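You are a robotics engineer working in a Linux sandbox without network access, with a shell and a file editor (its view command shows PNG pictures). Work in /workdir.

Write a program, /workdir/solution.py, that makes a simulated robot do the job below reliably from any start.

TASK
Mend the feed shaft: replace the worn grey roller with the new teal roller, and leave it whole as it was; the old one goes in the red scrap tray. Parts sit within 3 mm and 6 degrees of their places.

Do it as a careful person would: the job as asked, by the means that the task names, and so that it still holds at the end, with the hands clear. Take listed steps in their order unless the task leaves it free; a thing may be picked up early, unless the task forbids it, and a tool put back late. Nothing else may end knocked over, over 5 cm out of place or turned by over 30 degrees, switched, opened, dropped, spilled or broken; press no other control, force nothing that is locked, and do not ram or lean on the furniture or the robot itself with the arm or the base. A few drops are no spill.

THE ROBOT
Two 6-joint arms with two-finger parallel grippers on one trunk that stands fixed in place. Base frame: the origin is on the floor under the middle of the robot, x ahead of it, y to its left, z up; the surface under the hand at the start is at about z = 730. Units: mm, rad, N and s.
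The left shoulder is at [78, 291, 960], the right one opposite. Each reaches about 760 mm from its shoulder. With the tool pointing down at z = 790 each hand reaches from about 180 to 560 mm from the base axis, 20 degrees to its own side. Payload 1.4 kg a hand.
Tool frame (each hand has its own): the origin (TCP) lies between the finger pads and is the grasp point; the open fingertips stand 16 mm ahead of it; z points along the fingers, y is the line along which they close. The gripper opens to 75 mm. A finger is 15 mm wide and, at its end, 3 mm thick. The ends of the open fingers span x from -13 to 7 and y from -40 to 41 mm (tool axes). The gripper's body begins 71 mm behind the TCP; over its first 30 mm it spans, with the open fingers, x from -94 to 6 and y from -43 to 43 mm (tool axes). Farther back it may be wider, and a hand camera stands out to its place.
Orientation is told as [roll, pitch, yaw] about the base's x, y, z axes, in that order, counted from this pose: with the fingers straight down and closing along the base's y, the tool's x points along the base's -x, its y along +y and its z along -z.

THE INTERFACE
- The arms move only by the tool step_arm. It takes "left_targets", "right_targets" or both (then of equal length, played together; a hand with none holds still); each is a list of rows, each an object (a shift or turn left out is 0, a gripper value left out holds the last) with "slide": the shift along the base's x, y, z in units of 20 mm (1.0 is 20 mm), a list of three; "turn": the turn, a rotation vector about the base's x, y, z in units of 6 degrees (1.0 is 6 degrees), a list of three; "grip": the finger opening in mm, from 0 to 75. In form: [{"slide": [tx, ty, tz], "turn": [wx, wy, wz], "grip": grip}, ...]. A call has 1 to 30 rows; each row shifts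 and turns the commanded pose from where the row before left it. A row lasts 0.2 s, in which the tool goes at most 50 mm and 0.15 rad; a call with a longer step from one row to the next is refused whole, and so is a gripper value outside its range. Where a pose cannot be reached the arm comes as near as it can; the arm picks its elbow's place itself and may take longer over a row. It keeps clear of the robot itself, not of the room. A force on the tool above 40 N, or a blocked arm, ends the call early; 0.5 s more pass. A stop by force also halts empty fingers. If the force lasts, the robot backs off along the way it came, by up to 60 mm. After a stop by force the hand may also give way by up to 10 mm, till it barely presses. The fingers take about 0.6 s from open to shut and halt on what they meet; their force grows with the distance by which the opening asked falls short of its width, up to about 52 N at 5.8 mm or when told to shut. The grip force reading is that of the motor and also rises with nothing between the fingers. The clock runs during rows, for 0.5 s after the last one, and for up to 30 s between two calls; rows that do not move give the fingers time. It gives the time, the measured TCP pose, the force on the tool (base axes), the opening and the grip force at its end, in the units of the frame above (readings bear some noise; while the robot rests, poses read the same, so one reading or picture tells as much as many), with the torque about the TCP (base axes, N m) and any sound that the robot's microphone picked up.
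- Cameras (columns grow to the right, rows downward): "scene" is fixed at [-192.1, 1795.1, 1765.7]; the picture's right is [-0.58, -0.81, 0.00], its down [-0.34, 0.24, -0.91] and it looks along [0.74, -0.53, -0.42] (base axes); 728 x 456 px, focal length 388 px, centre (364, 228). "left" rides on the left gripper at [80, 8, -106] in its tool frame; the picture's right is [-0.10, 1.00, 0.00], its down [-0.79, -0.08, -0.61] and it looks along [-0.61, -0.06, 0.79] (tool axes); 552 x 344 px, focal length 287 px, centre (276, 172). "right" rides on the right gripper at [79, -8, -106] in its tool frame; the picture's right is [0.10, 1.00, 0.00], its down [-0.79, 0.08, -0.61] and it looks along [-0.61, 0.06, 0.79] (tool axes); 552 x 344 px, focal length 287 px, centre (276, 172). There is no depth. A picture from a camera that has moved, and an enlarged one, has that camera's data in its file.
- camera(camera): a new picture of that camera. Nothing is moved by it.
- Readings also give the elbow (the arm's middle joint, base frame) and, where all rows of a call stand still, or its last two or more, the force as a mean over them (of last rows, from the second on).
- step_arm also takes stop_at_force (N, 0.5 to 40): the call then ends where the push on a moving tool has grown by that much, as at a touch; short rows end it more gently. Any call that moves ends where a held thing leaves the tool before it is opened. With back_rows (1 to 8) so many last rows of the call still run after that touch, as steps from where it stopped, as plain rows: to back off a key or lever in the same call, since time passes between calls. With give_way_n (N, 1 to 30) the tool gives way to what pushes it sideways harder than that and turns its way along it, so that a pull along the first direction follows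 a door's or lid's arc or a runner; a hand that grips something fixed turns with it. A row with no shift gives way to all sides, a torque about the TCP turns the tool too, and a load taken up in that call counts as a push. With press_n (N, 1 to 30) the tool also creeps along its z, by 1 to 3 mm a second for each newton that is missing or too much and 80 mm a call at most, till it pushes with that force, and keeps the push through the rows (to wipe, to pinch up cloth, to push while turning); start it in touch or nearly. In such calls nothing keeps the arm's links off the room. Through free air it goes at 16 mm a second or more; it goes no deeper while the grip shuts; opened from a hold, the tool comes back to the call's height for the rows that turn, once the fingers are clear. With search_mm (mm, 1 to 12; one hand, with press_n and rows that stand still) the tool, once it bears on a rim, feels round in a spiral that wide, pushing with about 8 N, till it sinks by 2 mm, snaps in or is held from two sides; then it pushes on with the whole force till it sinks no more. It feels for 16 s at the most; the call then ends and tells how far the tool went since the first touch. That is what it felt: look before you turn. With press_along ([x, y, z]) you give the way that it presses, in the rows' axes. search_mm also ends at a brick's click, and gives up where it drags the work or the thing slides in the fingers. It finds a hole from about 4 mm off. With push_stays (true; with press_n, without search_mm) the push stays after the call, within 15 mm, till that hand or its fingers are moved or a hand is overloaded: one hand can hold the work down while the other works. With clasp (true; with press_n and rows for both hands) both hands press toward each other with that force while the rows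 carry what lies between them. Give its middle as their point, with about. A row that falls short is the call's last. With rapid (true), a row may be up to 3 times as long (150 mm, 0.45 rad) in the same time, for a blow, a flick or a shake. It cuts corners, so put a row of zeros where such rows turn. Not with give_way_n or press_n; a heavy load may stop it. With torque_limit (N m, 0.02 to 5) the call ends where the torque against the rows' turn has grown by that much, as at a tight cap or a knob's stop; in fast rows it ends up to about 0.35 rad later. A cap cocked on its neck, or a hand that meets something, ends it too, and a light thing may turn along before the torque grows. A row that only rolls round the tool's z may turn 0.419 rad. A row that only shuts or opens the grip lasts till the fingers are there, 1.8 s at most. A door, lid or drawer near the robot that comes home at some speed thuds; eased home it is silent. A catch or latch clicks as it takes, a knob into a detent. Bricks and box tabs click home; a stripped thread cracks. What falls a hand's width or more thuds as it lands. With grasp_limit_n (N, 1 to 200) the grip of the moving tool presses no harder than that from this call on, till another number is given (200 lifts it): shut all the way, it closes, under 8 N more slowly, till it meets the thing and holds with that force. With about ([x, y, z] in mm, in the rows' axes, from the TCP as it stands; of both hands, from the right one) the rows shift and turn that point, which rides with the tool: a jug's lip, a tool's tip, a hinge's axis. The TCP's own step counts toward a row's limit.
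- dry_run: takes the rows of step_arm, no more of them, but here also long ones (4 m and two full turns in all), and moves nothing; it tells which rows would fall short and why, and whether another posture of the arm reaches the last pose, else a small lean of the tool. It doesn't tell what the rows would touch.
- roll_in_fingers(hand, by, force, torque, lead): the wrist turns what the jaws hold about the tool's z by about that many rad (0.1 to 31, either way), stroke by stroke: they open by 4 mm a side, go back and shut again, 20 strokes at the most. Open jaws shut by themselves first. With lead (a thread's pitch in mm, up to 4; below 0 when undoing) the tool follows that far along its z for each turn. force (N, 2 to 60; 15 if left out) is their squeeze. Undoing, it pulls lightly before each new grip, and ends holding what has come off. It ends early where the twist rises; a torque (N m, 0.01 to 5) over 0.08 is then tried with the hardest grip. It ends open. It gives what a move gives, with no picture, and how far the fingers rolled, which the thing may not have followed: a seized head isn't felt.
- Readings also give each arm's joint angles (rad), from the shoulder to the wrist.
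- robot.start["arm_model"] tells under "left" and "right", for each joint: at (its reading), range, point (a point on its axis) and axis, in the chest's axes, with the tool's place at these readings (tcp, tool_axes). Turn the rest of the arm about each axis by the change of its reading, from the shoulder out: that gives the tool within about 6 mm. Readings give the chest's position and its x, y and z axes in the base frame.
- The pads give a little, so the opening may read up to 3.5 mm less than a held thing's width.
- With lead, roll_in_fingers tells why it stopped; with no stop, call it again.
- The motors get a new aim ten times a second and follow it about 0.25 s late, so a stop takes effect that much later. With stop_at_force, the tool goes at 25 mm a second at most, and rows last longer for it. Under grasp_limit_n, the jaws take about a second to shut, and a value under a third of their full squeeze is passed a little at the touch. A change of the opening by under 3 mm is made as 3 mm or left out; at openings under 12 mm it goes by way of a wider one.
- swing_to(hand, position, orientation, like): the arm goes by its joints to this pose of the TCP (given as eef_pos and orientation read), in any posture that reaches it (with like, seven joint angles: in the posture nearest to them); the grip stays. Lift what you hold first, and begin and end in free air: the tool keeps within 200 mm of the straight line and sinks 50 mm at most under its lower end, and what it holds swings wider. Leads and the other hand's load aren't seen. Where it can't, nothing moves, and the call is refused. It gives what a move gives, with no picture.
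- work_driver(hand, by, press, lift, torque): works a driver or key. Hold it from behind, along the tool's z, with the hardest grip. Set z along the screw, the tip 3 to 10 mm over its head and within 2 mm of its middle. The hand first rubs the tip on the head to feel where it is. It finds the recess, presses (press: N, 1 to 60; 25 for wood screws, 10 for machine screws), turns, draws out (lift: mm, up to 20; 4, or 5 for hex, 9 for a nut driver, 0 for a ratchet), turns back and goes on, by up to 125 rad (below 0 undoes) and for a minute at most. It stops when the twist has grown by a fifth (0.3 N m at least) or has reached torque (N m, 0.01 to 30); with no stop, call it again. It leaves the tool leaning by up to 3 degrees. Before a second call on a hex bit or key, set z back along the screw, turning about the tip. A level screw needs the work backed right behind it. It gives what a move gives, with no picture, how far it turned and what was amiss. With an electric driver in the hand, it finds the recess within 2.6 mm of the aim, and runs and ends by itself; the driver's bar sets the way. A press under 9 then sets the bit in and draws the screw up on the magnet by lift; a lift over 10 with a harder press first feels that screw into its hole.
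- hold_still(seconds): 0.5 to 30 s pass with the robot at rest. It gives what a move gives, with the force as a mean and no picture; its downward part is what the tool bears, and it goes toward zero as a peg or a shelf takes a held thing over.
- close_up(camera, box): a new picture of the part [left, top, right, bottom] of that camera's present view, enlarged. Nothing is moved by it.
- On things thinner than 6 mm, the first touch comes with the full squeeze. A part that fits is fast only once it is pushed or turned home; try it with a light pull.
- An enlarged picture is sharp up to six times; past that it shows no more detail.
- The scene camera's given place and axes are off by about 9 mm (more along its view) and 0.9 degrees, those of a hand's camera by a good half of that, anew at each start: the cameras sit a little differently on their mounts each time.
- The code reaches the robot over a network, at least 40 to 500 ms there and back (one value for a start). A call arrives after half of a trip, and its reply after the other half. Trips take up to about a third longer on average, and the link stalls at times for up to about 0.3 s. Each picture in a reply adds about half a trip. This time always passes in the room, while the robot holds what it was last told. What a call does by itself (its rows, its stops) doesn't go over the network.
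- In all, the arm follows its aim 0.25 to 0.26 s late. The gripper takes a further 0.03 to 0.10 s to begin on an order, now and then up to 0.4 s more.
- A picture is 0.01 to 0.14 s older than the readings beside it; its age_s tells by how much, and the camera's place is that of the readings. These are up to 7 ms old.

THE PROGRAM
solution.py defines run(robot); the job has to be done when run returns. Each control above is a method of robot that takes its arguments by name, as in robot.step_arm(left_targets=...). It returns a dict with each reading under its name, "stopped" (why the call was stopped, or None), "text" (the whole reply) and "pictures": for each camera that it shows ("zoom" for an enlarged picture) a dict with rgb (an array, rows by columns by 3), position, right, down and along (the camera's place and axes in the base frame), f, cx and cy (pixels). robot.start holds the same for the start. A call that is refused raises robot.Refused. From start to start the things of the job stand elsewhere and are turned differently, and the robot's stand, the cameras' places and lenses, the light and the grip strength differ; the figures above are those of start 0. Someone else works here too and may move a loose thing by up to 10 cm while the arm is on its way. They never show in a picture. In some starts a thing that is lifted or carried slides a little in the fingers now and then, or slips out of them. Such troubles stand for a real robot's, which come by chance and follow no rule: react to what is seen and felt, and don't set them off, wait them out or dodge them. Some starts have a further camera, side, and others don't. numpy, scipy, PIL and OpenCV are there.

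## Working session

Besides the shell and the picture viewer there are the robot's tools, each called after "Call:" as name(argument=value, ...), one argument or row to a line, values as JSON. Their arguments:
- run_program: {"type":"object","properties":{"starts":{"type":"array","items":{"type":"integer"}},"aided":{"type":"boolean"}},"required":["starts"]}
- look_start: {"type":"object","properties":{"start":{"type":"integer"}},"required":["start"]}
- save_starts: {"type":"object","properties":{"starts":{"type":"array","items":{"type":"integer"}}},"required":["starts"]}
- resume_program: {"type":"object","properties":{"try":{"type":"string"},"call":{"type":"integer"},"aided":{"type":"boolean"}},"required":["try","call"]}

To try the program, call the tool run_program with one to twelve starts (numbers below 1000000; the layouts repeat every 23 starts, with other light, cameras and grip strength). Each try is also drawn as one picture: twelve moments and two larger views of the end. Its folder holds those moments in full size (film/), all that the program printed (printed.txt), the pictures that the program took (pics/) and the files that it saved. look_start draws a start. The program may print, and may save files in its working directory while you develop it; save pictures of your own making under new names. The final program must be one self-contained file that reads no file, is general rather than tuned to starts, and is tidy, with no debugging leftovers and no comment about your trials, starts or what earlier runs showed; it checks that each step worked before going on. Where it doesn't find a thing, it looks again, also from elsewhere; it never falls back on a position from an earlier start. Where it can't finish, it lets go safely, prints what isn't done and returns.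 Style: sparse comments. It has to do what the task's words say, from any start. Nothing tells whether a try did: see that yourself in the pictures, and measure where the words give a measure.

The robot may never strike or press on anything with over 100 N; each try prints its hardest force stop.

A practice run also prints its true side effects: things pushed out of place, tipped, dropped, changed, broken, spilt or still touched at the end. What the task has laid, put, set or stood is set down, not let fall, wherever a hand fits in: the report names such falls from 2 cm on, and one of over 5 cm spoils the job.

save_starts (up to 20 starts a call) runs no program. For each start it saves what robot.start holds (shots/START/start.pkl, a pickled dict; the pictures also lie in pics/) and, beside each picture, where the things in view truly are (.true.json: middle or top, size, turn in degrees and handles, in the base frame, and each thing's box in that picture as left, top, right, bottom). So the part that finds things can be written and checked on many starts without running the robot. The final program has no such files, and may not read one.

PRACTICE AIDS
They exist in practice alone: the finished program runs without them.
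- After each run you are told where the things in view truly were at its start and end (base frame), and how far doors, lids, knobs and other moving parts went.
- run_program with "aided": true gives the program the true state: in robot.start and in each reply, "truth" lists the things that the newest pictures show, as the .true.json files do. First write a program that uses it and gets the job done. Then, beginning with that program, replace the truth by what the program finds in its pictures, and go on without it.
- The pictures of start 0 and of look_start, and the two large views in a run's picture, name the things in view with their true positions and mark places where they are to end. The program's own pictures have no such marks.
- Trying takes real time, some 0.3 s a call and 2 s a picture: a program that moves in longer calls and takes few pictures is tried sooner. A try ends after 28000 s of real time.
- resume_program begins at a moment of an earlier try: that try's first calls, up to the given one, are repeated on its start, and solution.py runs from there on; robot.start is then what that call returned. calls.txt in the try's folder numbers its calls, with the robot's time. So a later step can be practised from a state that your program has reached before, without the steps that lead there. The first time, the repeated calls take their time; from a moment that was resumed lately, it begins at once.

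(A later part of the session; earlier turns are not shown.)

Call:
run_program(
  starts=[2,3,5,9,10,12,13,18],
  aided=false,
)

```text
start 2: the program ran to its end; ended at 888 s after 487 calls; force stops 1, the hardest at 41 N; side effects: none; picture: runs/041_start2/film.png
truly, at the start (base frame, mm): feed shaft stand middle [419.0, -61.0, 792.0], turned -51.0 degrees; new teal roller middle [602.0, -52.0, 754.0], turned 120.0 degrees; shaft spacer middle [419.0, -61.0, 798.0], turned -51.0 degrees; feed roller middle [419.0, -61.0, 819.0], turned -51.0 degrees; drive gear middle [419.0, -61.0, 839.0], turned -51.0 degrees; retaining cap middle [419.0, -61.0, 854.0], turned -51.0 degrees; worn grey roller middle [422.0, -58.0, 775.0], turned -51.0 degrees; scrap top [302.0, 103.0, 734.0], turned -43.0 degrees; red scrap tray middle [302.0, 103.0, 746.0], turned -43.0 degrees; roller board middle [614.0, -139.0, 734.0], turned -32.0 degrees; feed shaft leaflet middle [674.0, 176.0, 863.0], turned -47.0 degrees
truly, at the end (base frame, mm): feed shaft stand middle [420.0, -59.0, 792.0], turned -48.0 degrees; bronze bush middle [420.0, -59.0, 755.0], turned -50.0 degrees; new teal roller middle [422.0, -56.0, 775.0], turned -50.0 degrees; shaft spacer middle [420.0, -59.0, 798.0], turned -58.0 degrees; feed roller middle [420.0, -59.0, 819.0], turned -58.0 degrees; drive gear middle [420.0, -59.0, 839.0], turned -45.0 degrees; retaining cap middle [420.0, -59.0, 854.0], turned -60.0 degrees; worn grey roller middle [307.0, 113.0, 749.0], turned -59.0 degrees; scrap top [303.0, 102.0, 734.0], turned -43.0 degrees; red scrap tray middle [303.0, 102.0, 746.0], turned -43.0 degrees; school goods board middle [375.0, 304.0, 569.0], turned -45.0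 degrees
0.87 0.81 1.  ] F [-1.  2.  1.] gap 15.8
[427]    gauge  <[ -0.1   0.1 127.6] tilt [-0.1  0.3] yaw -0> q [0.92 0.81 0.97] F [ 0. -2.  2.] gap 15.8
  ! 428 the left tool went since the first touch: [-0.1, 0.2, -3.9] 
[428]    feel_down  <[  1.2   0.5 117. ] tilt [-0.5 -0.5] yaw 0> q [] F [-5.  5.  7.] gap 15.8
[431]    sight_stand   q [0.82] F [ 3. -3. -1.] gap 36.0
[431]    seated True  q [0.88]
[431] press_cap L
[435]    sight_stand   q [0.83] F [ 3. -2.  1.] gap 0.0
  ! 449 stops so far: 1, the hardest at 41 N | stopped in row 5 (left hand): the force on the tool passed its limit at 41 N (the readings are from after the stop) 
  ! 450 stops so far: 1, the hardest at 41 N 
  ! 451 stops so far: 1, the hardest at 41 N 
Setback: the cap hasn't snapped home
[451] recover
  ! 452 stops so far: 1, the hardest at 41 N 
  ! 453 stops so far: 1, the hardest at 41 N 
  ! 454 stops so far: 1, the hardest at 41 N 
  ! 455 stops so far: 1, the hardest at 41 N 
  ! 456 stops so far: 1, the hardest at 41 N 
  ! 459 stops so far: 1, the hardest at 41 N 
[460]    find_stand  <[411.9 -57.9 730.8] tilt [0.3 0.3] yaw -142> [295.79 107.98 734.  ] 5 q [0.93 0.82]
[460] press_cap L
  ! 461 stops so far: 1, the hardest at 41 N 
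  ! 462 stops so far: 1, the hardest at 41 N 
[463]    sight_stand   q [0.78] F [-2.  3. -1.] gap 0.0
  ! 464 stops so far: 1, the hardest at 41 N 
  ! 465 stops so far: 1, the hardest at 41 N 
  ! 466 stops so far: 1, the hardest at 41 N 
  ! 467 stops so far: 1, the hardest at 41 N 
  ! 468 stops so far: 1, the hardest at 41 N 
  ! 469 stops so far: 1, the hardest at 41 N 
  ! 470 stops so far: 1, the hardest at 41 N 
  ! 471 stops so far: 1, the hardest at 41 N 
  ! 472 stops so far: 1, the hardest at 41 N 
  ! 473 heard: snap | stops so far: 1, the hardest at 41 N 
  ! 474 stops so far: 1, the hardest at 41 N 
  ! 475 stops so far: 1, the hardest at 41 N 
[475] check
  ! 476 stops so far: 1, the hardest at 41 N 
  ! 479 stops so far: 1, the hardest at 41 N 
[480]    find_stand  <[412.  -57.5 730.7] tilt [0.3 0.2] yaw -142> [295.79 107.98 734.  ] 5 q [0.9  0.88]
  ! 481 stops so far: 1, the hardest at 41 N 
[482]    find_tray  [291.57 107.02 734.  ] q [] F [-1.  0. -1.] gap 74.9
  ! 483 stops so far: 1, the hardest at 41 N 
  ! 484 stops so far: 1, the hardest at 41 N 
  ! 485 stops so far: 1, the hardest at 41 N 
  ! 486 stops so far: 1, the hardest at 41 N 
  ! 487 stops so far: 1, the hardest at 41 N 
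[487] undone [] setbacks 2
[487] cpu 69 MB 295

start 3: the program ran to its end; ended at 677 s after 401 calls; force stops 0; side effects: none; picture: runs/041_start3/film.png
truly, at the start (base frame, mm): feed shaft stand middle [466.0, -89.0, 792.0], turned -143.0 degrees; new teal roller middle [435.0, -288.0, 754.0], turned -26.0 degrees; shaft spacer middle [466.0, -89.0, 798.0], turned -143.0 degrees; feed roller middle [466.0, -89.0, 819.0], turned -143.0 degrees; drive gear middle [466.0, -89.0, 839.0], turned -143.0 degrees; retaining cap middle [466.0, -89.0, 854.0], turned -143.0 degrees; worn grey roller middle [468.0, -92.0, 775.0], turned -143.0 degrees; scrap top [541.0, 163.0, 734.0], turned -92.0 degrees; roller board middle [465.0, -308.0, 734.0], turned -84.0 degrees; red scrap tray middle [541.0, 163.0, 746.0], turned -92.0 degrees
truly, at the end (base frame, mm): feed shaft stand middle [466.0, -89.0, 792.0], turned -143.0 degrees; bronze bush middle [466.0, -89.0, 755.0], turned -142.0 degrees; new teal roller middle [468.0, -92.0, 775.0], turned -143.0 degrees; shaft spacer middle [466.0, -89.0, 798.0], turned -149.0 degrees; feed roller middle [466.0, -89.0, 819.0], turned -161.0 degrees; drive gear middle [466.0, -89.0, 839.0], turned -142.0 degrees; retaining cap middle [466.0, -89.0, 854.0], turned -150.0 degrees; worn grey roller middle [542.0, 167.0, 749.0], turned -105.0 degrees; scrap top [542.0, 163.0, 734.0], turned -92.0 degrees; roller board middle [466.0, -309.0, 734.0], turned -84.0 degrees; red scrap tray middle [542.0, 163.0, 746.0], turned -92.0 degrees
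t_stand   q [0.76] F [ 5. -3.  0.] gap 42.8
[312]    seated True  q [0.81]
[312] pick L gear G(yaw -190 pitch 30)
[316]    sight True <[431.2  13.1 729.8] tilt [-0.2 -0.2] yaw 132> q [0.65] F [-0.  0.  1.] gap 53.8
[322]    close_on   q [] F [-1.  1.  2.] gap 32.0
[324]    see_load  <[ 7.5 -1.7 18.3] tilt [-28.4   4.9] z-0.86 yaw 170> q [0.71 0.78] F [-0.  0. -2.] gap 32.0
[324] put_on L
[328]    sight_stand   q [0.69] F [1. 0. 2.] gap 74.5
[330]    see_load  <[ 9.  -2.1 18.5] tilt [-28.4   4.9] z-0.86 yaw 170> q [0.23 0.29 0.36] F [-3.  3. -1.] gap 32.0
[333]    gauge  <[  5.6  -0.2 129. ] tilt [-0.4 -0.1] yaw 0> q [0.73 0.69 0.59] F [ 2. -1. -2.] gap 32.0
[337]    gauge  <[ -2.4  -0.8 131.7] tilt [0.2 0. ] yaw -0> q [0.76 0.66 0.61] F [0. 0. 1.] gap 32.0
[341]    gauge  <[  1.7  -0.7 127. ] tilt [-0.1  0.1] yaw 0> q [0.76 0.7  0.6 ] F [ 3. -2.  1.] gap 32.0
[345]    gauge  <[  0.4  -0.5 130.3] tilt [0.2 0.1] yaw -0> q [0.73 0.67 0.65] F [-1.  1.  1.] gap 32.0
  ! 346 the left tool went since the first touch: [0.2, -0.2, 0.1] 
[346]    feel_down  <[  0.5  -1.8 100.6] tilt [-0.1  0.1] yaw -0> q [] F [-5.  4.  8.] gap 32.0
[349]    sight_stand   q [0.73] F [ 3. -4. -0.] gap 52.0
[349]    seated True  q [0.83]
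[349] pick L cap G(yaw -190 pitch 30)
[353]    sight True <[389.7 -29.3 733.1] tilt [-0.  0.] yaw 145> q [0.65] F [ 0. -0.  2.] gap 37.1
[359]    close_on   q [] F [-2.  2.  1.] gap 15.5
[361]    see_load  <[ 5.4 -0.8 20.3] tilt [-28.2   5.2] z-0.87 yaw 169> q [0.87 0.86] F [ 0.  0. -1.] gap 15.5
[361] put_on L
[365]    sight_stand   q [0.77] F [1. 0. 2.] gap 74.5
[367]    see_load  <[ 6.2 -1.3 20.4] tilt [-28.2   5.2] z-0.87 yaw 169> q [0.94 0.95] F [ 0. -0.  1.] gap 15.5
[370]    gauge  <[ -1.7  -0.2 128.5] tilt [-0.2  0.1] yaw 0> q [0.7  0.78 0.88] F [ 3. -2.  1.] gap 15.5
[374]    gauge  <[  0.2   0.2 126.8] tilt [-0.1  0.1] yaw 0> q [0.68 0.75 0.78] F [ 3. -2.  1.] gap 15.5
  ! 375 the left tool went since the first touch: [0.0, 0.4, -4.1] 
[375]    feel_down  <[  0.   -0.1 117.3] tilt [0.1 0.2] yaw -1> q [] F [-6.  7.  4.] gap 15.5
[378]    sight_stand   q [0.67] F [ 4. -3. -1.] gap 35.5
[378]    seated True  q [0.83]
[378] press_cap L
[382]    sight_stand   q [0.74] F [-2.  2. -0.] gap 0.0
  ! 387 heard: snap 
[389] check
[394]    find_stand  <[462.6 -89.3 732.5] tilt [-0.1  0.2] yaw 126> [532.65 166.73 734.  ] 5 q [0.91 0.88]
[396]    find_tray  [532.18 166.17 734.  ] q [] F [ 4. -0.  1.] gap 75.1
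[401] undone [] setbacks 1
[401] cpu 56 MB 306

start 5: the program ran to its end; ended at 916 s after 544 calls; force stops 3, the hardest at 47 N; side effects: none; picture: runs/041_start5/film.png
truly, at the start (base frame, mm): feed shaft stand middle [464.0, 80.0, 792.0], turned -99.0 degrees; new teal roller middle [591.0, -199.0, 752.0], turned 153.0 degrees; shaft spacer middle [464.0, 80.0, 798.0], turned -99.0 degrees; feed roller middle [464.0, 80.0, 819.0], turned -99.0 degrees; drive gear middle [464.0, 80.0, 839.0], turned -99.0 degrees; retaining cap middle [464.0, 80.0, 854.0], turned -99.0 degrees; worn grey roller middle [467.0, 79.0, 775.0], turned -99.0 degrees; scrap top [513.0, 288.0, 734.0], turned -78.0 degrees; roller board middle [490.0, -129.0, 734.0], turned -80.0 degrees; red scrap tray middle [513.0, 288.0, 746.0], turned -78.0 degrees
truly, at the end (base frame, mm): feed shaft stand middle [463.0, 79.0, 792.0], turned -101.0 degrees; bronze bush middle [463.0, 79.0, 755.0], turned -101.0 degrees; new teal roller middle [467.0, 78.0, 775.0], turned -101.0 degrees; shaft spacer middle [463.0, 79.0, 798.0], turned -105.0 degrees; feed roller middle [463.0, 79.0, 819.0], turned -112.0 degrees; drive gear middle [463.0, 79.0, 839.0], turned -112.0 degrees; retaining cap middle [463.0, 79.0, 854.0], turned -113.0 degrees; worn grey roller middle [514.0, 290.0, 749.0], turned -69.0 degrees; scrap top [515.0, 288.0, 734.0], turned -78.0 degrees; red scrap tray middle [515.0, 288.0, 746.0], turned -78.0 degrees; roller board middle [491.0, -128.0, 734.0], turned -80.0 degrees
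7 N 
[496]    sight_stand   q [0.8] F [ 1. -1.  1.] gap 0.0
  ! 497 stops so far: 2, the hardest at 47 N 
  ! 498 stops so far: 2, the hardest at 47 N 
  ! 499 stops so far: 2, the hardest at 47 N 
  ! 500 stops so far: 2, the hardest at 47 N 
  ! 501 stops so far: 2, the hardest at 47 N 
  ! 502 stops so far: 2, the hardest at 47 N 
  ! 503 stops so far: 2, the hardest at 47 N 
  ! 504 stops so far: 2, the hardest at 47 N 
  ! 505 stops so far: 2, the hardest at 47 N 
  ! 506 stops so far: 2, the hardest at 47 N 
  ! 507 stops so far: 2, the hardest at 47 N 
  ! 508 stops so far: 2, the hardest at 47 N 
  ! 509 stops so far: 2, the hardest at 47 N 
  ! 510 stops so far: 2, the hardest at 47 N 
  ! 511 stops so far: 3, the hardest at 47 N | stopped in row 3 (left hand): the force on the tool passed its limit at 44 N (the readings are from after the stop) 
  ! 512 stops so far: 3, the hardest at 47 N 
  ! 513 stops so far: 3, the hardest at 47 N 
Setback: the cap hasn't snapped home
[513] recover
  ! 514 stops so far: 3, the hardest at 47 N 
  ! 515 stops so far: 3, the hardest at 47 N 
  ! 516 stops so far: 3, the hardest at 47 N 
  ! 517 stops so far: 3, the hardest at 47 N 
  ! 518 stops so far: 3, the hardest at 47 N 
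  ! 521 stops so far: 3, the hardest at 47 N 
[522]    find_stand  <[456.8  67.2 731.7] tilt [ 0.1 -0. ] yaw 169> [514.37 273.61 734.  ] 5 q [0.92 0.85]
[522] press_cap L
  ! 523 stops so far: 3, the hardest at 47 N 
  ! 524 stops so far: 3, the hardest at 47 N 
[525]    sight_stand   q [0.85] F [-3.  2.  0.] gap 0.0
  ! 526 stops so far: 3, the hardest at 47 N 
  ! 527 stops so far: 3, the hardest at 47 N 
  ! 528 stops so far: 3, the hardest at 47 N 
  ! 529 stops so far: 3, the hardest at 47 N 
  ! 530 heard: snap | stops so far: 3, the hardest at 47 N 
  ! 531 stops so far: 3, the hardest at 47 N 
  ! 532 stops so far: 3, the hardest at 47 N 
[532] check
  ! 533 stops so far: 3, the hardest at 47 N 
  ! 536 stops so far: 3, the hardest at 47 N 
[537]    find_stand  <[456.8  66.9 731.8] tilt [ 0.1 -0. ] yaw 169> [514.37 273.61 734.  ] 5 q [0.91 0.91]
  ! 538 stops so far: 3, the hardest at 47 N 
[539]    find_tray  [514.61 272.22 734.  ] q [] F [2. 0. 1.] gap 74.8
  ! 540 stops so far: 3, the hardest at 47 N 
  ! 541 stops so far: 3, the hardest at 47 N 
  ! 542 stops so far: 3, the hardest at 47 N 
  ! 543 stops so far: 3, the hardest at 47 N 
  ! 544 stops so far: 3, the hardest at 47 N 
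[544] undone [] setbacks 3
[544] cpu 55 MB 303

start 9: the program ran to its end; ended at 1282 s after 685 calls; force stops 2, the hardest at 40 N; side effects: none; picture: runs/041_start9/film.png
truly, at the start (base frame, mm): feed shaft stand middle [442.0, 64.0, 792.0], turned -77.0 degrees; new teal roller middle [645.0, -122.0, 754.0], turned 156.0 degrees; shaft spacer middle [442.0, 64.0, 798.0], turned -77.0 degrees; feed roller middle [442.0, 64.0, 819.0], turned -77.0 degrees; drive gear middle [442.0, 64.0, 839.0], turned -77.0 degrees; retaining cap middle [442.0, 64.0, 854.0], turned -77.0 degrees; worn grey roller middle [446.0, 65.0, 775.0], turned -77.0 degrees; scrap top [304.0, 193.0, 734.0], turned -33.0 degrees; red scrap tray middle [304.0, 193.0, 746.0], turned -33.0 degrees
truly, at the end (base frame, mm): feed shaft stand middle [442.0, 59.0, 792.0], turned -79.0 degrees; new teal roller middle [446.0, 59.0, 775.0], turned -84.0 degrees; shaft spacer middle [442.0, 59.0, 798.0], turned -19.0 degrees; feed roller middle [442.0, 58.0, 819.0], turned -60.0 degrees; drive gear middle [399.0, 196.0, 737.0], turned 172.0 degrees; retaining cap middle [462.0, 159.0, 737.0], turned -50.0 degrees; worn grey roller middle [312.0, 200.0, 748.0], turned -115.0 degrees; scrap top [302.0, 193.0, 734.0], turned -33.0 degrees; red scrap tray middle [302.0, 193.0, 746.0], turned -33.0 degrees
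2, the hardest at 40 N 
[627]    inspect False [427.44  68.66 741.  ] q []
  ! 628 stops so far: 2, the hardest at 40 N 
  ! 629 stops so far: 2, the hardest at 40 N 
  ! 631 stops so far: 2, the hardest at 40 N 
  ! 633 stops so far: 2, the hardest at 40 N 
  ! 635 stops so far: 2, the hardest at 40 N 
  ! 636 stops so far: 2, the hardest at 40 N 
  ! 638 stops so far: 2, the hardest at 40 N 
  ! 640 stops so far: 2, the hardest at 40 N 
  ! 642 stops so far: 2, the hardest at 40 N 
  ! 643 stops so far: 2, the hardest at 40 N 
  ! 645 stops so far: 2, the hardest at 40 N 
[646]    inspect False [410. 114. 739.] q [0.28 0.21 0.29]
  ! 647 stops so far: 2, the hardest at 40 N 
  ! 649 stops so far: 2, the hardest at 40 N 
[650]    inspect False [386.  45. 739.] q [0.25 0.2  0.25]
  ! 651 stops so far: 2, the hardest at 40 N 
  ! 653 stops so far: 2, the hardest at 40 N 
[654]    inspect False [383.  84. 739.] q [0.18 0.24 0.21]
  ! 655 stops so far: 2, the hardest at 40 N 
  ! 657 stops so far: 2, the hardest at 40 N 
  ! 659 stops so far: 2, the hardest at 40 N 
  ! 660 stops so far: 2, the hardest at 40 N 
[661]    inspect True <[434.6  35.5 736.8] tilt [  0.2 -57.3] z-0.00 yaw 90> q [0.41 0.24 0.25]
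Setback: the gear is out of reach
[661] recover
  ! 662 stops so far: 2, the hardest at 40 N 
  ! 663 stops so far: 2, the hardest at 40 N 
  ! 664 stops so far: 2, the hardest at 40 N 
  ! 665 stops so far: 2, the hardest at 40 N 
  ! 666 stops so far: 2, the hardest at 40 N 
  ! 667 stops so far: 2, the hardest at 40 N 
  ! 670 stops so far: 2, the hardest at 40 N 
[671]    find_stand  <[429.6  68.5 728.8] tilt [0.5 0. ] yaw -165> [285.12 199.05 734.  ] 3 q [0.95 0.93]
Setback: the gear is out of reach
[671] recover
  ! 672 stops so far: 2, the hardest at 40 N 
  ! 673 stops so far: 2, the hardest at 40 N 
  ! 674 stops so far: 2, the hardest at 40 N 
  ! 675 stops so far: 2, the hardest at 40 N 
  ! 676 stops so far: 2, the hardest at 40 N 
  ! 679 stops so far: 2, the hardest at 40 N 
[680]    find_stand  <[431.4  67.9 729.7] tilt [0.2 0. ] yaw -165> [285.12 199.05 734.  ] 3 q [0.95 0.95]
Setback: the gear is out of reach
  ! 681 stops so far: 2, the hardest at 40 N 
  ! 682 stops so far: 2, the hardest at 40 N 
  ! 683 stops so far: 2, the hardest at 40 N 
  ! 684 stops so far: 2, the hardest at 40 N 
  ! 685 stops so far: 2, the hardest at 40 N 
[685] undone ["the gear isn't on the shaft", "the cap isn't on the shaft"] setbacks 12
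[685] cpu 128 MB 319

start 10: the program ran to its end; ended at 1068 s after 562 calls; force stops 0; side effects: none; picture: runs/041_start10/film.png
truly, at the start (base frame, mm): feed shaft stand middle [547.0, 94.0, 792.0], turned -133.0 degrees; new teal roller middle [529.0, -225.0, 754.0], turned -28.0 degrees; shaft spacer middle [547.0, 94.0, 798.0], turned -133.0 degrees; feed roller middle [547.0, 94.0, 819.0], turned -133.0 degrees; drive gear middle [547.0, 94.0, 839.0], turned -133.0 degrees; retaining cap middle [547.0, 94.0, 854.0], turned -133.0 degrees; worn grey roller middle [549.0, 91.0, 775.0], turned -133.0 degrees; scrap top [498.0, 243.0, 734.0], turned -87.0 degrees; red scrap tray middle [498.0, 243.0, 746.0], turned -87.0 degrees; roller board middle [509.0, -136.0, 734.0], turned -82.0 degrees
truly, at the end (base frame, mm): feed shaft stand middle [547.0, 94.0, 792.0], turned -133.0 degrees; bronze bush middle [547.0, 94.0, 755.0], turned -141.0 degrees; new teal roller middle [550.0, 91.0, 775.0], turned -137.0 degrees; shaft spacer middle [547.0, 94.0, 798.0], turned -132.0 degrees; feed roller middle [547.0, 94.0, 819.0], turned -124.0 degrees; drive gear middle [547.0, 94.0, 839.0], turned -133.0 degrees; retaining cap middle [546.0, 94.0, 854.0], turned -132.0 degrees; worn grey roller middle [503.0, 243.0, 749.0], turned -110.0 degrees; scrap top [500.0, 243.0, 734.0], turned -87.0 degrees; red scrap tray middle [500.0, 243.0, 746.0], turned -87.0 degrees; roller board middle [509.0, -136.0, 734.0], turned -82.0 degrees
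ck L gear G(yaw -160 pitch 30)
[451]    sight True <[442.3  42.9 732.4] tilt [-0.1 -0.2] yaw 136> q [0.84] F [-1. -0.  2.] gap 53.7
[457]    close_on   q [] F [ 1. -0.  2.] gap 32.4
[459]    see_load  <[ 6.5  2.2 17.6] tilt [-27.2  -9.7] z-0.86 yaw -161> q [0.73 0.78] F [ 1.  1. -1.] gap 32.4
[459] put_on L
[463]    sight_stand   q [0.86] F [0. 0. 2.] gap 75.0
[465]    see_load  <[ 6.7  2.3 17.8] tilt [-27.2  -9.7] z-0.86 yaw -161> q [0.73 0.77] F [-5.  3. -0.] gap 32.4
[468]    gauge  <[  4.4  -0.7 130.5] tilt [0.  0.1] yaw 0> q [0.8  0.85 0.71] F [-0.  0.  2.] gap 32.4
[472]    gauge  <[ -4.9  -1.2 125.6] tilt [-0.1  0.1] yaw 0> q [0.81 0.9  0.68] F [ 1. -0.  1.] gap 32.4
[476]    gauge  <[  2.8   1.6 128.8] tilt [-0.2  0. ] yaw 0> q [0.8  0.87 0.64] F [ 1. -1.  0.] gap 32.4
[480]    gauge  <[ -0.1   1.3 128.9] tilt [0.2 0.1] yaw -0> q [0.8  0.9  0.65] F [-6.  3. -1.] gap 32.4
  ! 481 the left tool went since the first touch: [0.5, -0.1, 0.1] 
[481]    feel_down  <[ -1.3   2.4 101.4] tilt [-0.   0.2] yaw -0> q [] F [-3.  2. 10.] gap 32.4
[484]    sight_stand   q [0.79] F [ 4. -2. -0.] gap 52.2
[484]    seated True  q [0.8]
[484] pick L cap G(yaw -160 pitch 30)
[488]    sight True <[457.1 122.2 735.2] tilt [-0. -0.] yaw 136> q [0.77] F [ 3. -1. -0.] gap 37.2
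[496]    close_on   q [] F [-0.  1.  2.] gap 15.9
[498]    see_load  <[ 5.3  2.2 21.8] tilt [-26.8 -10.1] z-0.87 yaw -159> q [0.99 0.99] F [-0. -1. -2.] gap 15.9
[498] put_on L
[502]    sight_stand   q [0.85] F [-2. -1.  2.] gap 75.0
[504]    see_load  <[ 5.1  2.1 21.5] tilt [-26.8 -10.1] z-0.87 yaw -159> q [0.86 0.9 ] F [-0.  0.  1.] gap 15.9
[507]    gauge  <[ -1.8   0.2 126.5] tilt [ 0.2 -0.1] yaw 0> q [0.82 0.8  0.69] F [0. 0. 2.] gap 15.9
[511]    gauge  <[ -1.    0.2 126.8] tilt [-0.1 -0.1] yaw -0> q [0.82 0.79 0.65] F [-6.  3. -1.] gap 15.9
  ! 512 the left tool went since the first touch: [0.0, 0.0, -3.7] 
[512]    feel_down  <[ -0.5   0.9 117.6] tilt [0.1 0.7] yaw -1> q [] F [ 2. -1.  7.] gap 15.9
[515]    sight_stand   q [0.76] F [ 4. -2. -0.] gap 35.7
[515]    seated True  q [0.49]
[515] press_cap L
[519]    sight_stand   q [0.8] F [-5.  2. -1.] gap 0.0
Setback: the cap hasn't snapped home
[534] recover
[543]    find_stand  <[541.9  97.3 731.1] tilt [0.2 0.1] yaw 136> [489.67 245.59 734.  ] 5 q [0.77 0.91]
[543] press_cap L
[546]    sight_stand   q [0.8] F [ 1. -1.  1.] gap 0.0
Setback: the cap hasn't snapped home
[562] undone ["the cap isn't pressed home"] setbacks 12
[562] cpu 169 MB 329

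start 12: the program ran to its end; ended at 642 s after 358 calls; force stops 0; side effects: none; picture: runs/041_start12/film.png
truly, at the start (base frame, mm): feed shaft stand middle [472.0, -76.0, 792.0], turned -124.0 degrees; new teal roller middle [545.0, -277.0, 752.0], turned -154.0 degrees; shaft spacer middle [472.0, -76.0, 798.0], turned -124.0 degrees; feed roller middle [472.0, -76.0, 819.0], turned -124.0 degrees; drive gear middle [472.0, -76.0, 839.0], turned -124.0 degrees; retaining cap middle [472.0, -76.0, 854.0], turned -124.0 degrees; worn grey roller middle [475.0, -78.0, 775.0], turned -124.0 degrees; scrap top [465.0, 127.0, 734.0], turned -94.0 degrees; roller board middle [447.0, -287.0, 734.0], turned -63.0 degrees; red scrap tray middle [465.0, 127.0, 746.0], turned -94.0 degrees
truly, at the end (base frame, mm): feed shaft stand middle [472.0, -76.0, 792.0], turned -124.0 degrees; bronze bush middle [473.0, -76.0, 755.0], turned -121.0 degrees; new teal roller middle [476.0, -78.0, 775.0], turned -121.0 degrees; shaft spacer middle [472.0, -76.0, 798.0], turned -127.0 degrees; feed roller middle [473.0, -76.0, 819.0], turned -126.0 degrees; drive gear middle [473.0, -76.0, 839.0], turned -127.0 degrees; retaining cap middle [472.0, -76.0, 854.0], turned -96.0 degrees; worn grey roller middle [468.0, 127.0, 749.0], turned -91.0 degrees; scrap top [467.0, 126.0, 734.0], turned -94.0 degrees; roller board middle [447.0, -287.0, 734.0], turned -63.0 degrees; red scrap tray middle [467.0, 126.0, 746.0], turned -94.0 degrees
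 [0.91 0.73 0.7 ] F [ 1. -2.  1.] gap 22.0
  ! 275 the left tool went since the first touch: [0.0, 0.0, -0.3] 
[275]    feel_down  <[ 0.2 -1.6 74.9] tilt [1.1 0.1] yaw -1> q [] F [-6.  4.  4.] gap 22.0
[278]    sight_stand   q [0.81] F [ 3. -3. -1.] gap 42.0
[278]    seated True  q [0.86]
[278] pick L gear G(yaw -200 pitch 30)
[282]    sight True <[360.  -55.2 730.9] tilt [-0.1 -0.1] yaw 150> q [0.9] F [-0. -0.  1.] gap 54.0
[286]    close_on   q [] F [-0.  0.  2.] gap 32.0
[288]    see_load  <[ 5.3 -1.9 18. ] tilt [-26.8   9.9] z-0.87 yaw 159> q [0.76 0.77] F [-2.  1. -2.] gap 32.0
[288] put_on L
[292]    sight_stand   q [0.73] F [-1. -0.  1.] gap 74.8
[294]    see_load  <[ 5.5 -1.8 18.4] tilt [-26.8   9.9] z-0.87 yaw 159> q [0.81 0.81] F [-4.  3. -0.] gap 32.0
[297]    gauge  <[ -0.1   1.  130.7] tilt [0.1 0.3] yaw 0> q [0.85 0.69 0.66] F [-2.  2.  1.] gap 32.0
[301]    gauge  <[  0.7  -0.  127.3] tilt [-0.1  0.4] yaw 0> q [0.81 0.7  0.55] F [ 1. -1.  1.] gap 32.0
  ! 302 the left tool went since the first touch: [-0.1, 0.1, -0.2] 
[302]    feel_down  <[  0.7   1.5 100.7] tilt [ 1.1 -0.5] yaw 0> q [] F [ 3. -2.  7.] gap 32.0
[305]    sight_stand   q [0.8] F [ 3. -4. -0.] gap 52.0
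[305]    seated True  q [0.78]
[305] pick L cap G(yaw -200 pitch 30)
[309]    sight True <[401.7 -15.5 734.9] tilt [-0.  0.] yaw 157> q [0.86] F [ 2. -2. -1.] gap 36.8
[313]    close_on   q [] F [0. 2. 2.] gap 15.2
[315]    see_load  <[ 5.8 -1.8 21.9] tilt [-26.6   9.8] z-0.87 yaw 159> q [0.95 0.95] F [ 4. -2. -2.] gap 15.2
[315] put_on L
[319]    sight_stand   q [0.75] F [0. 0. 1.] gap 74.8
[321]    see_load  <[ 6.2 -1.7 21.6] tilt [-26.6   9.8] z-0.87 yaw 159> q [0.93 0.93] F [-4.  3. -0.] gap 15.6
[324]    gauge  <[  1.9   0.9 128.5] tilt [0.2 0.5] yaw 0> q [0.8  0.7  0.58] F [ 2. -1.  1.] gap 15.6
[328]    gauge  <[ -1.4  -0.1 127.7] tilt [-0.   0.2] yaw 0> q [0.75 0.7  0.76] F [ 1. -1.  2.] gap 15.6
  ! 329 the left tool went since the first touch: [-0.1, 0.8, -5.2] 
[329]    feel_down  <[ -0.8  -1.3 116.1] tilt [ 1.  -1.1] yaw -1> q [] F [-7.  4.  9.] gap 15.6
[332]    sight_stand   q [0.78] F [ 4. -3. -1.] gap 35.6
[332]    seated True  q [0.96]
[332] press_cap L
[336]    sight_stand   q [0.79] F [-4.  3. -1.] gap 0.0
  ! 344 heard: snap 
[346] check
[351]    find_stand  <[472.9 -68.3 729.8] tilt [0.2 0.2] yaw 146> [459.16 133.05 734.  ] 5 q [0.88 0.89]
[353]    find_tray  [459.28 132.93 734.  ] q [] F [ 2. -1.  0.] gap 74.8
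[358] undone [] setbacks 0
[358] cpu 55 MB 330

start 13: the program ran to its end; ended at 1124 s after 609 calls; force stops 5, the hardest at 43 N; side effects: none; picture: runs/041_start13/film.png
truly, at the start (base frame, mm): feed shaft stand middle [440.0, 51.0, 792.0], turned -12.0 degrees; new teal roller middle [624.0, -154.0, 754.0], turned -153.0 degrees; shaft spacer middle [440.0, 51.0, 798.0], turned -12.0 degrees; feed roller middle [440.0, 51.0, 819.0], turned -12.0 degrees; drive gear middle [440.0, 51.0, 839.0], turned -12.0 degrees; retaining cap middle [440.0, 51.0, 854.0], turned -12.0 degrees; worn grey roller middle [441.0, 55.0, 775.0], turned -12.0 degrees; scrap top [285.0, 161.0, 734.0], turned -50.0 degrees; red scrap tray middle [285.0, 161.0, 746.0], turned -50.0 degrees; feed shaft leaflet middle [702.0, 141.0, 863.0], turned -46.0 degrees; roller board middle [601.0, -194.0, 734.0], turned -48.0 degrees
truly, at the end (base frame, mm): feed shaft stand middle [441.0, 52.0, 792.0], turned -11.0 degrees; bronze bush middle [442.0, 53.0, 755.0], turned -12.0 degrees; new teal roller middle [442.0, 56.0, 775.0], turned -12.0 degrees; shaft spacer middle [441.0, 52.0, 798.0], turned -11.0 degrees; feed roller middle [441.0, 53.0, 819.0], turned 5.0 degrees; drive gear middle [442.0, 52.0, 839.0], turned -11.0 degrees; retaining cap middle [441.0, 52.0, 854.0], turned 1.0 degrees; worn grey roller middle [295.0, 166.0, 749.0], turned -73.0 degrees; scrap top [286.0, 160.0, 734.0], turned -50.0 degrees; red scrap tray middle [286.0, 160.0, 746.0], turned -50.0 degrees; roller board middle [601.0, -194.0, 734.0], turned -48.0 degrees
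 ! 561 stops so far: 4, the hardest at 43 N 
[562]    sight_stand   q [0.79] F [-3.  2. -1.] gap 0.0
  ! 563 stops so far: 4, the hardest at 43 N 
  ! 564 stops so far: 4, the hardest at 43 N 
  ! 565 stops so far: 4, the hardest at 43 N 
  ! 566 stops so far: 4, the hardest at 43 N 
  ! 567 stops so far: 4, the hardest at 43 N 
  ! 568 stops so far: 4, the hardest at 43 N 
  ! 569 stops so far: 4, the hardest at 43 N 
  ! 570 stops so far: 4, the hardest at 43 N 
  ! 571 stops so far: 4, the hardest at 43 N 
  ! 572 stops so far: 4, the hardest at 43 N 
  ! 573 stops so far: 4, the hardest at 43 N 
  ! 574 stops so far: 5, the hardest at 43 N | stopped in row 4 (left hand): the force on the tool passed its limit at 41 N (the readings are from after the stop) 
  ! 575 stops so far: 5, the hardest at 43 N 
  ! 576 stops so far: 5, the hardest at 43 N 
Setback: the cap hasn't snapped home
[576] recover
  ! 577 stops so far: 5, the hardest at 43 N 
  ! 578 stops so far: 5, the hardest at 43 N 
  ! 579 stops so far: 5, the hardest at 43 N 
  ! 580 stops so far: 5, the hardest at 43 N 
  ! 581 stops so far: 5, the hardest at 43 N 
  ! 584 stops so far: 5, the hardest at 43 N 
[585]    find_stand  <[435.5  55.5 731.9] tilt [-0.3 -0. ] yaw -100> [277.32 161.39 734.  ] 5 q [0.87 0.9 ]
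[585] press_cap L
  ! 586 stops so far: 5, the hardest at 43 N 
  ! 587 stops so far: 5, the hardest at 43 N 
[588]    sight_stand   q [0.89] F [ 1. -1.  1.] gap 0.0
  ! 589 stops so far: 5, the hardest at 43 N 
  ! 590 stops so far: 5, the hardest at 43 N 
  ! 591 stops so far: 5, the hardest at 43 N 
  ! 592 stops so far: 5, the hardest at 43 N 
  ! 593 stops so far: 5, the hardest at 43 N 
  ! 594 stops so far: 5, the hardest at 43 N 
  ! 595 heard: snap | stops so far: 5, the hardest at 43 N 
  ! 596 stops so far: 5, the hardest at 43 N 
  ! 597 stops so far: 5, the hardest at 43 N 
[597] check
  ! 598 stops so far: 5, the hardest at 43 N 
  ! 601 stops so far: 5, the hardest at 43 N 
[602]    find_stand  <[435.2  55.  732. ] tilt [-0.3 -0.1] yaw -100> [277.32 161.39 734.  ] 5 q [0.9  0.92]
  ! 603 stops so far: 5, the hardest at 43 N 
[604]    find_tray  [277.95 162.16 734.  ] q [] F [-0. -1.  1.] gap 74.9
  ! 605 stops so far: 5, the hardest at 43 N 
  ! 606 stops so far: 5, the hardest at 43 N 
  ! 607 stops so far: 5, the hardest at 43 N 
  ! 608 stops so far: 5, the hardest at 43 N 
  ! 609 stops so far: 5, the hardest at 43 N 
[609] undone [] setbacks 6
[609] cpu 56 MB 299

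start 18: the program ran to its end; ended at 620 s after 377 calls; force stops 1, the hardest at 45 N; side effects: fs spacer is still touched; picture: runs/041_start18/film.png
truly, at the start (base frame, mm): feed shaft stand middle [434.0, 35.0, 792.0], turned -86.0 degrees; new teal roller middle [400.0, -174.0, 754.0], turned -173.0 degrees; drive gear middle [434.0, 35.0, 839.0], turned -86.0 degrees; worn grey roller middle [438.0, 36.0, 775.0], turned -86.0 degrees; scrap top [613.0, 128.0, 734.0], turned -145.0 degrees; roller board middle [336.0, -149.0, 734.0], turned -148.0 degrees; red scrap tray middle [613.0, 128.0, 746.0], turned -145.0 degrees; feed shaft leaflet middle [615.0, -269.0, 863.0], turned -130.0 degrees
truly, at the end (base frame, mm): feed shaft stand middle [434.0, 36.0, 792.0], turned -85.0 degrees; bronze bush middle [434.0, 37.0, 755.0], turned -83.0 degrees; new teal roller middle [542.0, -26.0, 744.0], turned -54.0 degrees; shaft spacer middle [271.0, -339.0, 951.0], turned -145.0 degrees; feed roller middle [462.0, -76.0, 743.0], turned -81.0 degrees; drive gear middle [369.0, -106.0, 746.0], turned -94.0 degrees; retaining cap middle [338.0, 2.0, 737.0], turned -93.0 degrees; worn grey roller middle [619.0, 131.0, 749.0], turned -80.0 degrees; scrap top [616.0, 128.0, 734.0], turned -145.0 degrees; roller board middle [337.0, -149.0, 734.0], turned -148.0 degrees; feed shaft leaflet middle [615.0, -269.0, 863.0], turned -130.0 degrees
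t 45 N 
  ! 321 stops so far: 1, the hardest at 45 N 
Setback: the feed shaft wasn't found again
[325] recover
  ! 326 stops so far: 1, the hardest at 45 N 
  ! 327 stops so far: 1, the hardest at 45 N 
  ! 328 stops so far: 1, the hardest at 45 N 
  ! 329 stops so far: 1, the hardest at 45 N 
  ! 334 stops so far: 1, the hardest at 45 N 
Setback: the feed shaft wasn't found again
[338] recover
  ! 339 stops so far: 1, the hardest at 45 N 
  ! 340 stops so far: 1, the hardest at 45 N 
  ! 341 stops so far: 1, the hardest at 45 N 
  ! 342 stops so far: 1, the hardest at 45 N 
  ! 347 stops so far: 1, the hardest at 45 N 
Setback: the feed shaft wasn't found again
[351] recover
  ! 352 stops so far: 1, the hardest at 45 N 
  ! 353 stops so far: 1, the hardest at 45 N 
  ! 354 stops so far: 1, the hardest at 45 N 
  ! 355 stops so far: 1, the hardest at 45 N 
  ! 359 stops so far: 1, the hardest at 45 N 
[360]    find_stand  <[525.  -41.7 728.6] tilt [0. 0.] yaw -101> [615.28 123.31 734.  ] 1 q [0.41 0.23 0.3 ]
[360] set_down R <[455.   14.3 730. ] tilt [-0.2  0.2] yaw 159>
  ! 361 stops so far: 1, the hardest at 45 N 
  ! 362 stops so far: 1, the hardest at 45 N 
[363]    see_load  <[ 1.7  2.8 19.3] tilt [-4.6 -8.5] z-0.99 yaw -117> q [0.69 0.71] F [-4. -7.  2.] gap 13.3
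  ! 364 stops so far: 1, the hardest at 45 N 
  ! 365 stopped in row 3 ( []
  ! 366 stopped in row 3 ( []
  ! 367 stopped in row 3 ( []
[367]    touch_down 36.1  q [] F [-1. -1.  1.] gap 13.3
Setback: something is in the way of the spacer
  ! 368 stops so far: 1, the hardest at 45 N 
  ! 369 stops so far: 1, the hardest at 45 N 
  ! 370 right hand out of reach, approached as far as the arm can: row 9 (row 9: the arm can't take that pose from this posture; short by 15.0 mm and 0.0 rad) | stops so far: 1, the hardest at 45 N 
[370] set_down R <[455.   14.3 730. ] tilt [-0.2  0.2] yaw 159>
  ! 371 stops so far: 1, the hardest at 45 N 
[372]    see_load  <[ 1.8  3.1 19.3] tilt [-4.6 -8.5] z-0.99 yaw -117> q [0.79 0.78] F [ 1. -2.  6.] gap 13.3
  ! 373 stops so far: 1, the hardest at 45 N 
  ! 374 stopped in row 2 ( []
  ! 375 stopped in row 3 ( []
  ! 376 stopped in row 4 ( []
[376]    touch_down 36.1  q [] F [2. 0. 1.] gap 13.3
Setback: something is in the way of the spacer
  ! 377 stops so far: 1, the hardest at 45 N 
[377] undone ["the spacer isn't on the shaft", "the feed roller isn't on the shaft", "the gear isn't on the shaft", "the cap isn't on the shaft"] setbacks 12
[377] cpu 47 MB 304
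```

```bash
cd /workdir; tail -40 /tmp/mon.txt | cut -c1-100 | head -20; grep -c . /tmp/mon.txt; awk '/^Mem/{print $3}' /tmp/mon.txt | sort -n | tail -1; for s in 2 3 5 9 10 12 13 18; do echo == $s; grep -E "Setback|undone" runs/041_start$s/printed.txt | uniq -c; done; du -sh runs; df -h . | tail -1
```

```text
bash: line 187: setsid: command not found
1
== 2
      1 Setback: the spacer slipped out of the left hand
      1 Setback: the cap hasn't snapped home
      1 [487] undone [] setbacks 2
== 3
      1 Setback: the spacer isn't where it was
      1 [401] undone [] setbacks 1
== 5
      3 Setback: the cap hasn't snapped home
      1 [544] undone [] setbacks 3
== 9
      1 Setback: something is in the way of the gear
      1 Setback: the spacer slipped out of the left hand
      1 Setback: the new teal roller isn't where it was
      1 Setback: the left hand didn't get where it should
      1 Setback: the new teal roller isn't where it was
      1 Setback: the gear isn't where it was
      1 Setback: the gear isn't on its seat
      2 Setback: the gear wasn't found
      3 Setback: the gear is out of reach
      1 [685] undone ["the gear isn't on the shaft", "the cap isn't on the shaft"] setbacks 12
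== 10
     10 Setback: the new teal roller isn't where it was
      2 Setback: the cap hasn't snapped home
      1 [562] undone ["the cap isn't pressed home"] setbacks 12
== 12
      1 [358] undone [] setbacks 0
== 13
      1 Setback: the new teal roller isn't on its seat
      5 Setback: the cap hasn't snapped home
      1 [609] undone [] setbacks 6
== 18
      1 Setback: the shaft isn't where it was
      1 Setback: the right hand didn't get where it should
      9 Setback: the feed shaft wasn't found again
      2 Setback: something is in the way of the spacer
      1 [377] undone ["the spacer isn't on the shaft", "the feed roller isn't on the shaft", "the gear isn't on the shaft", "the cap isn't on the shaft"] setbacks 12
1.8G	runs
/dev/vda        252G  3.3G   78G   4% /
```

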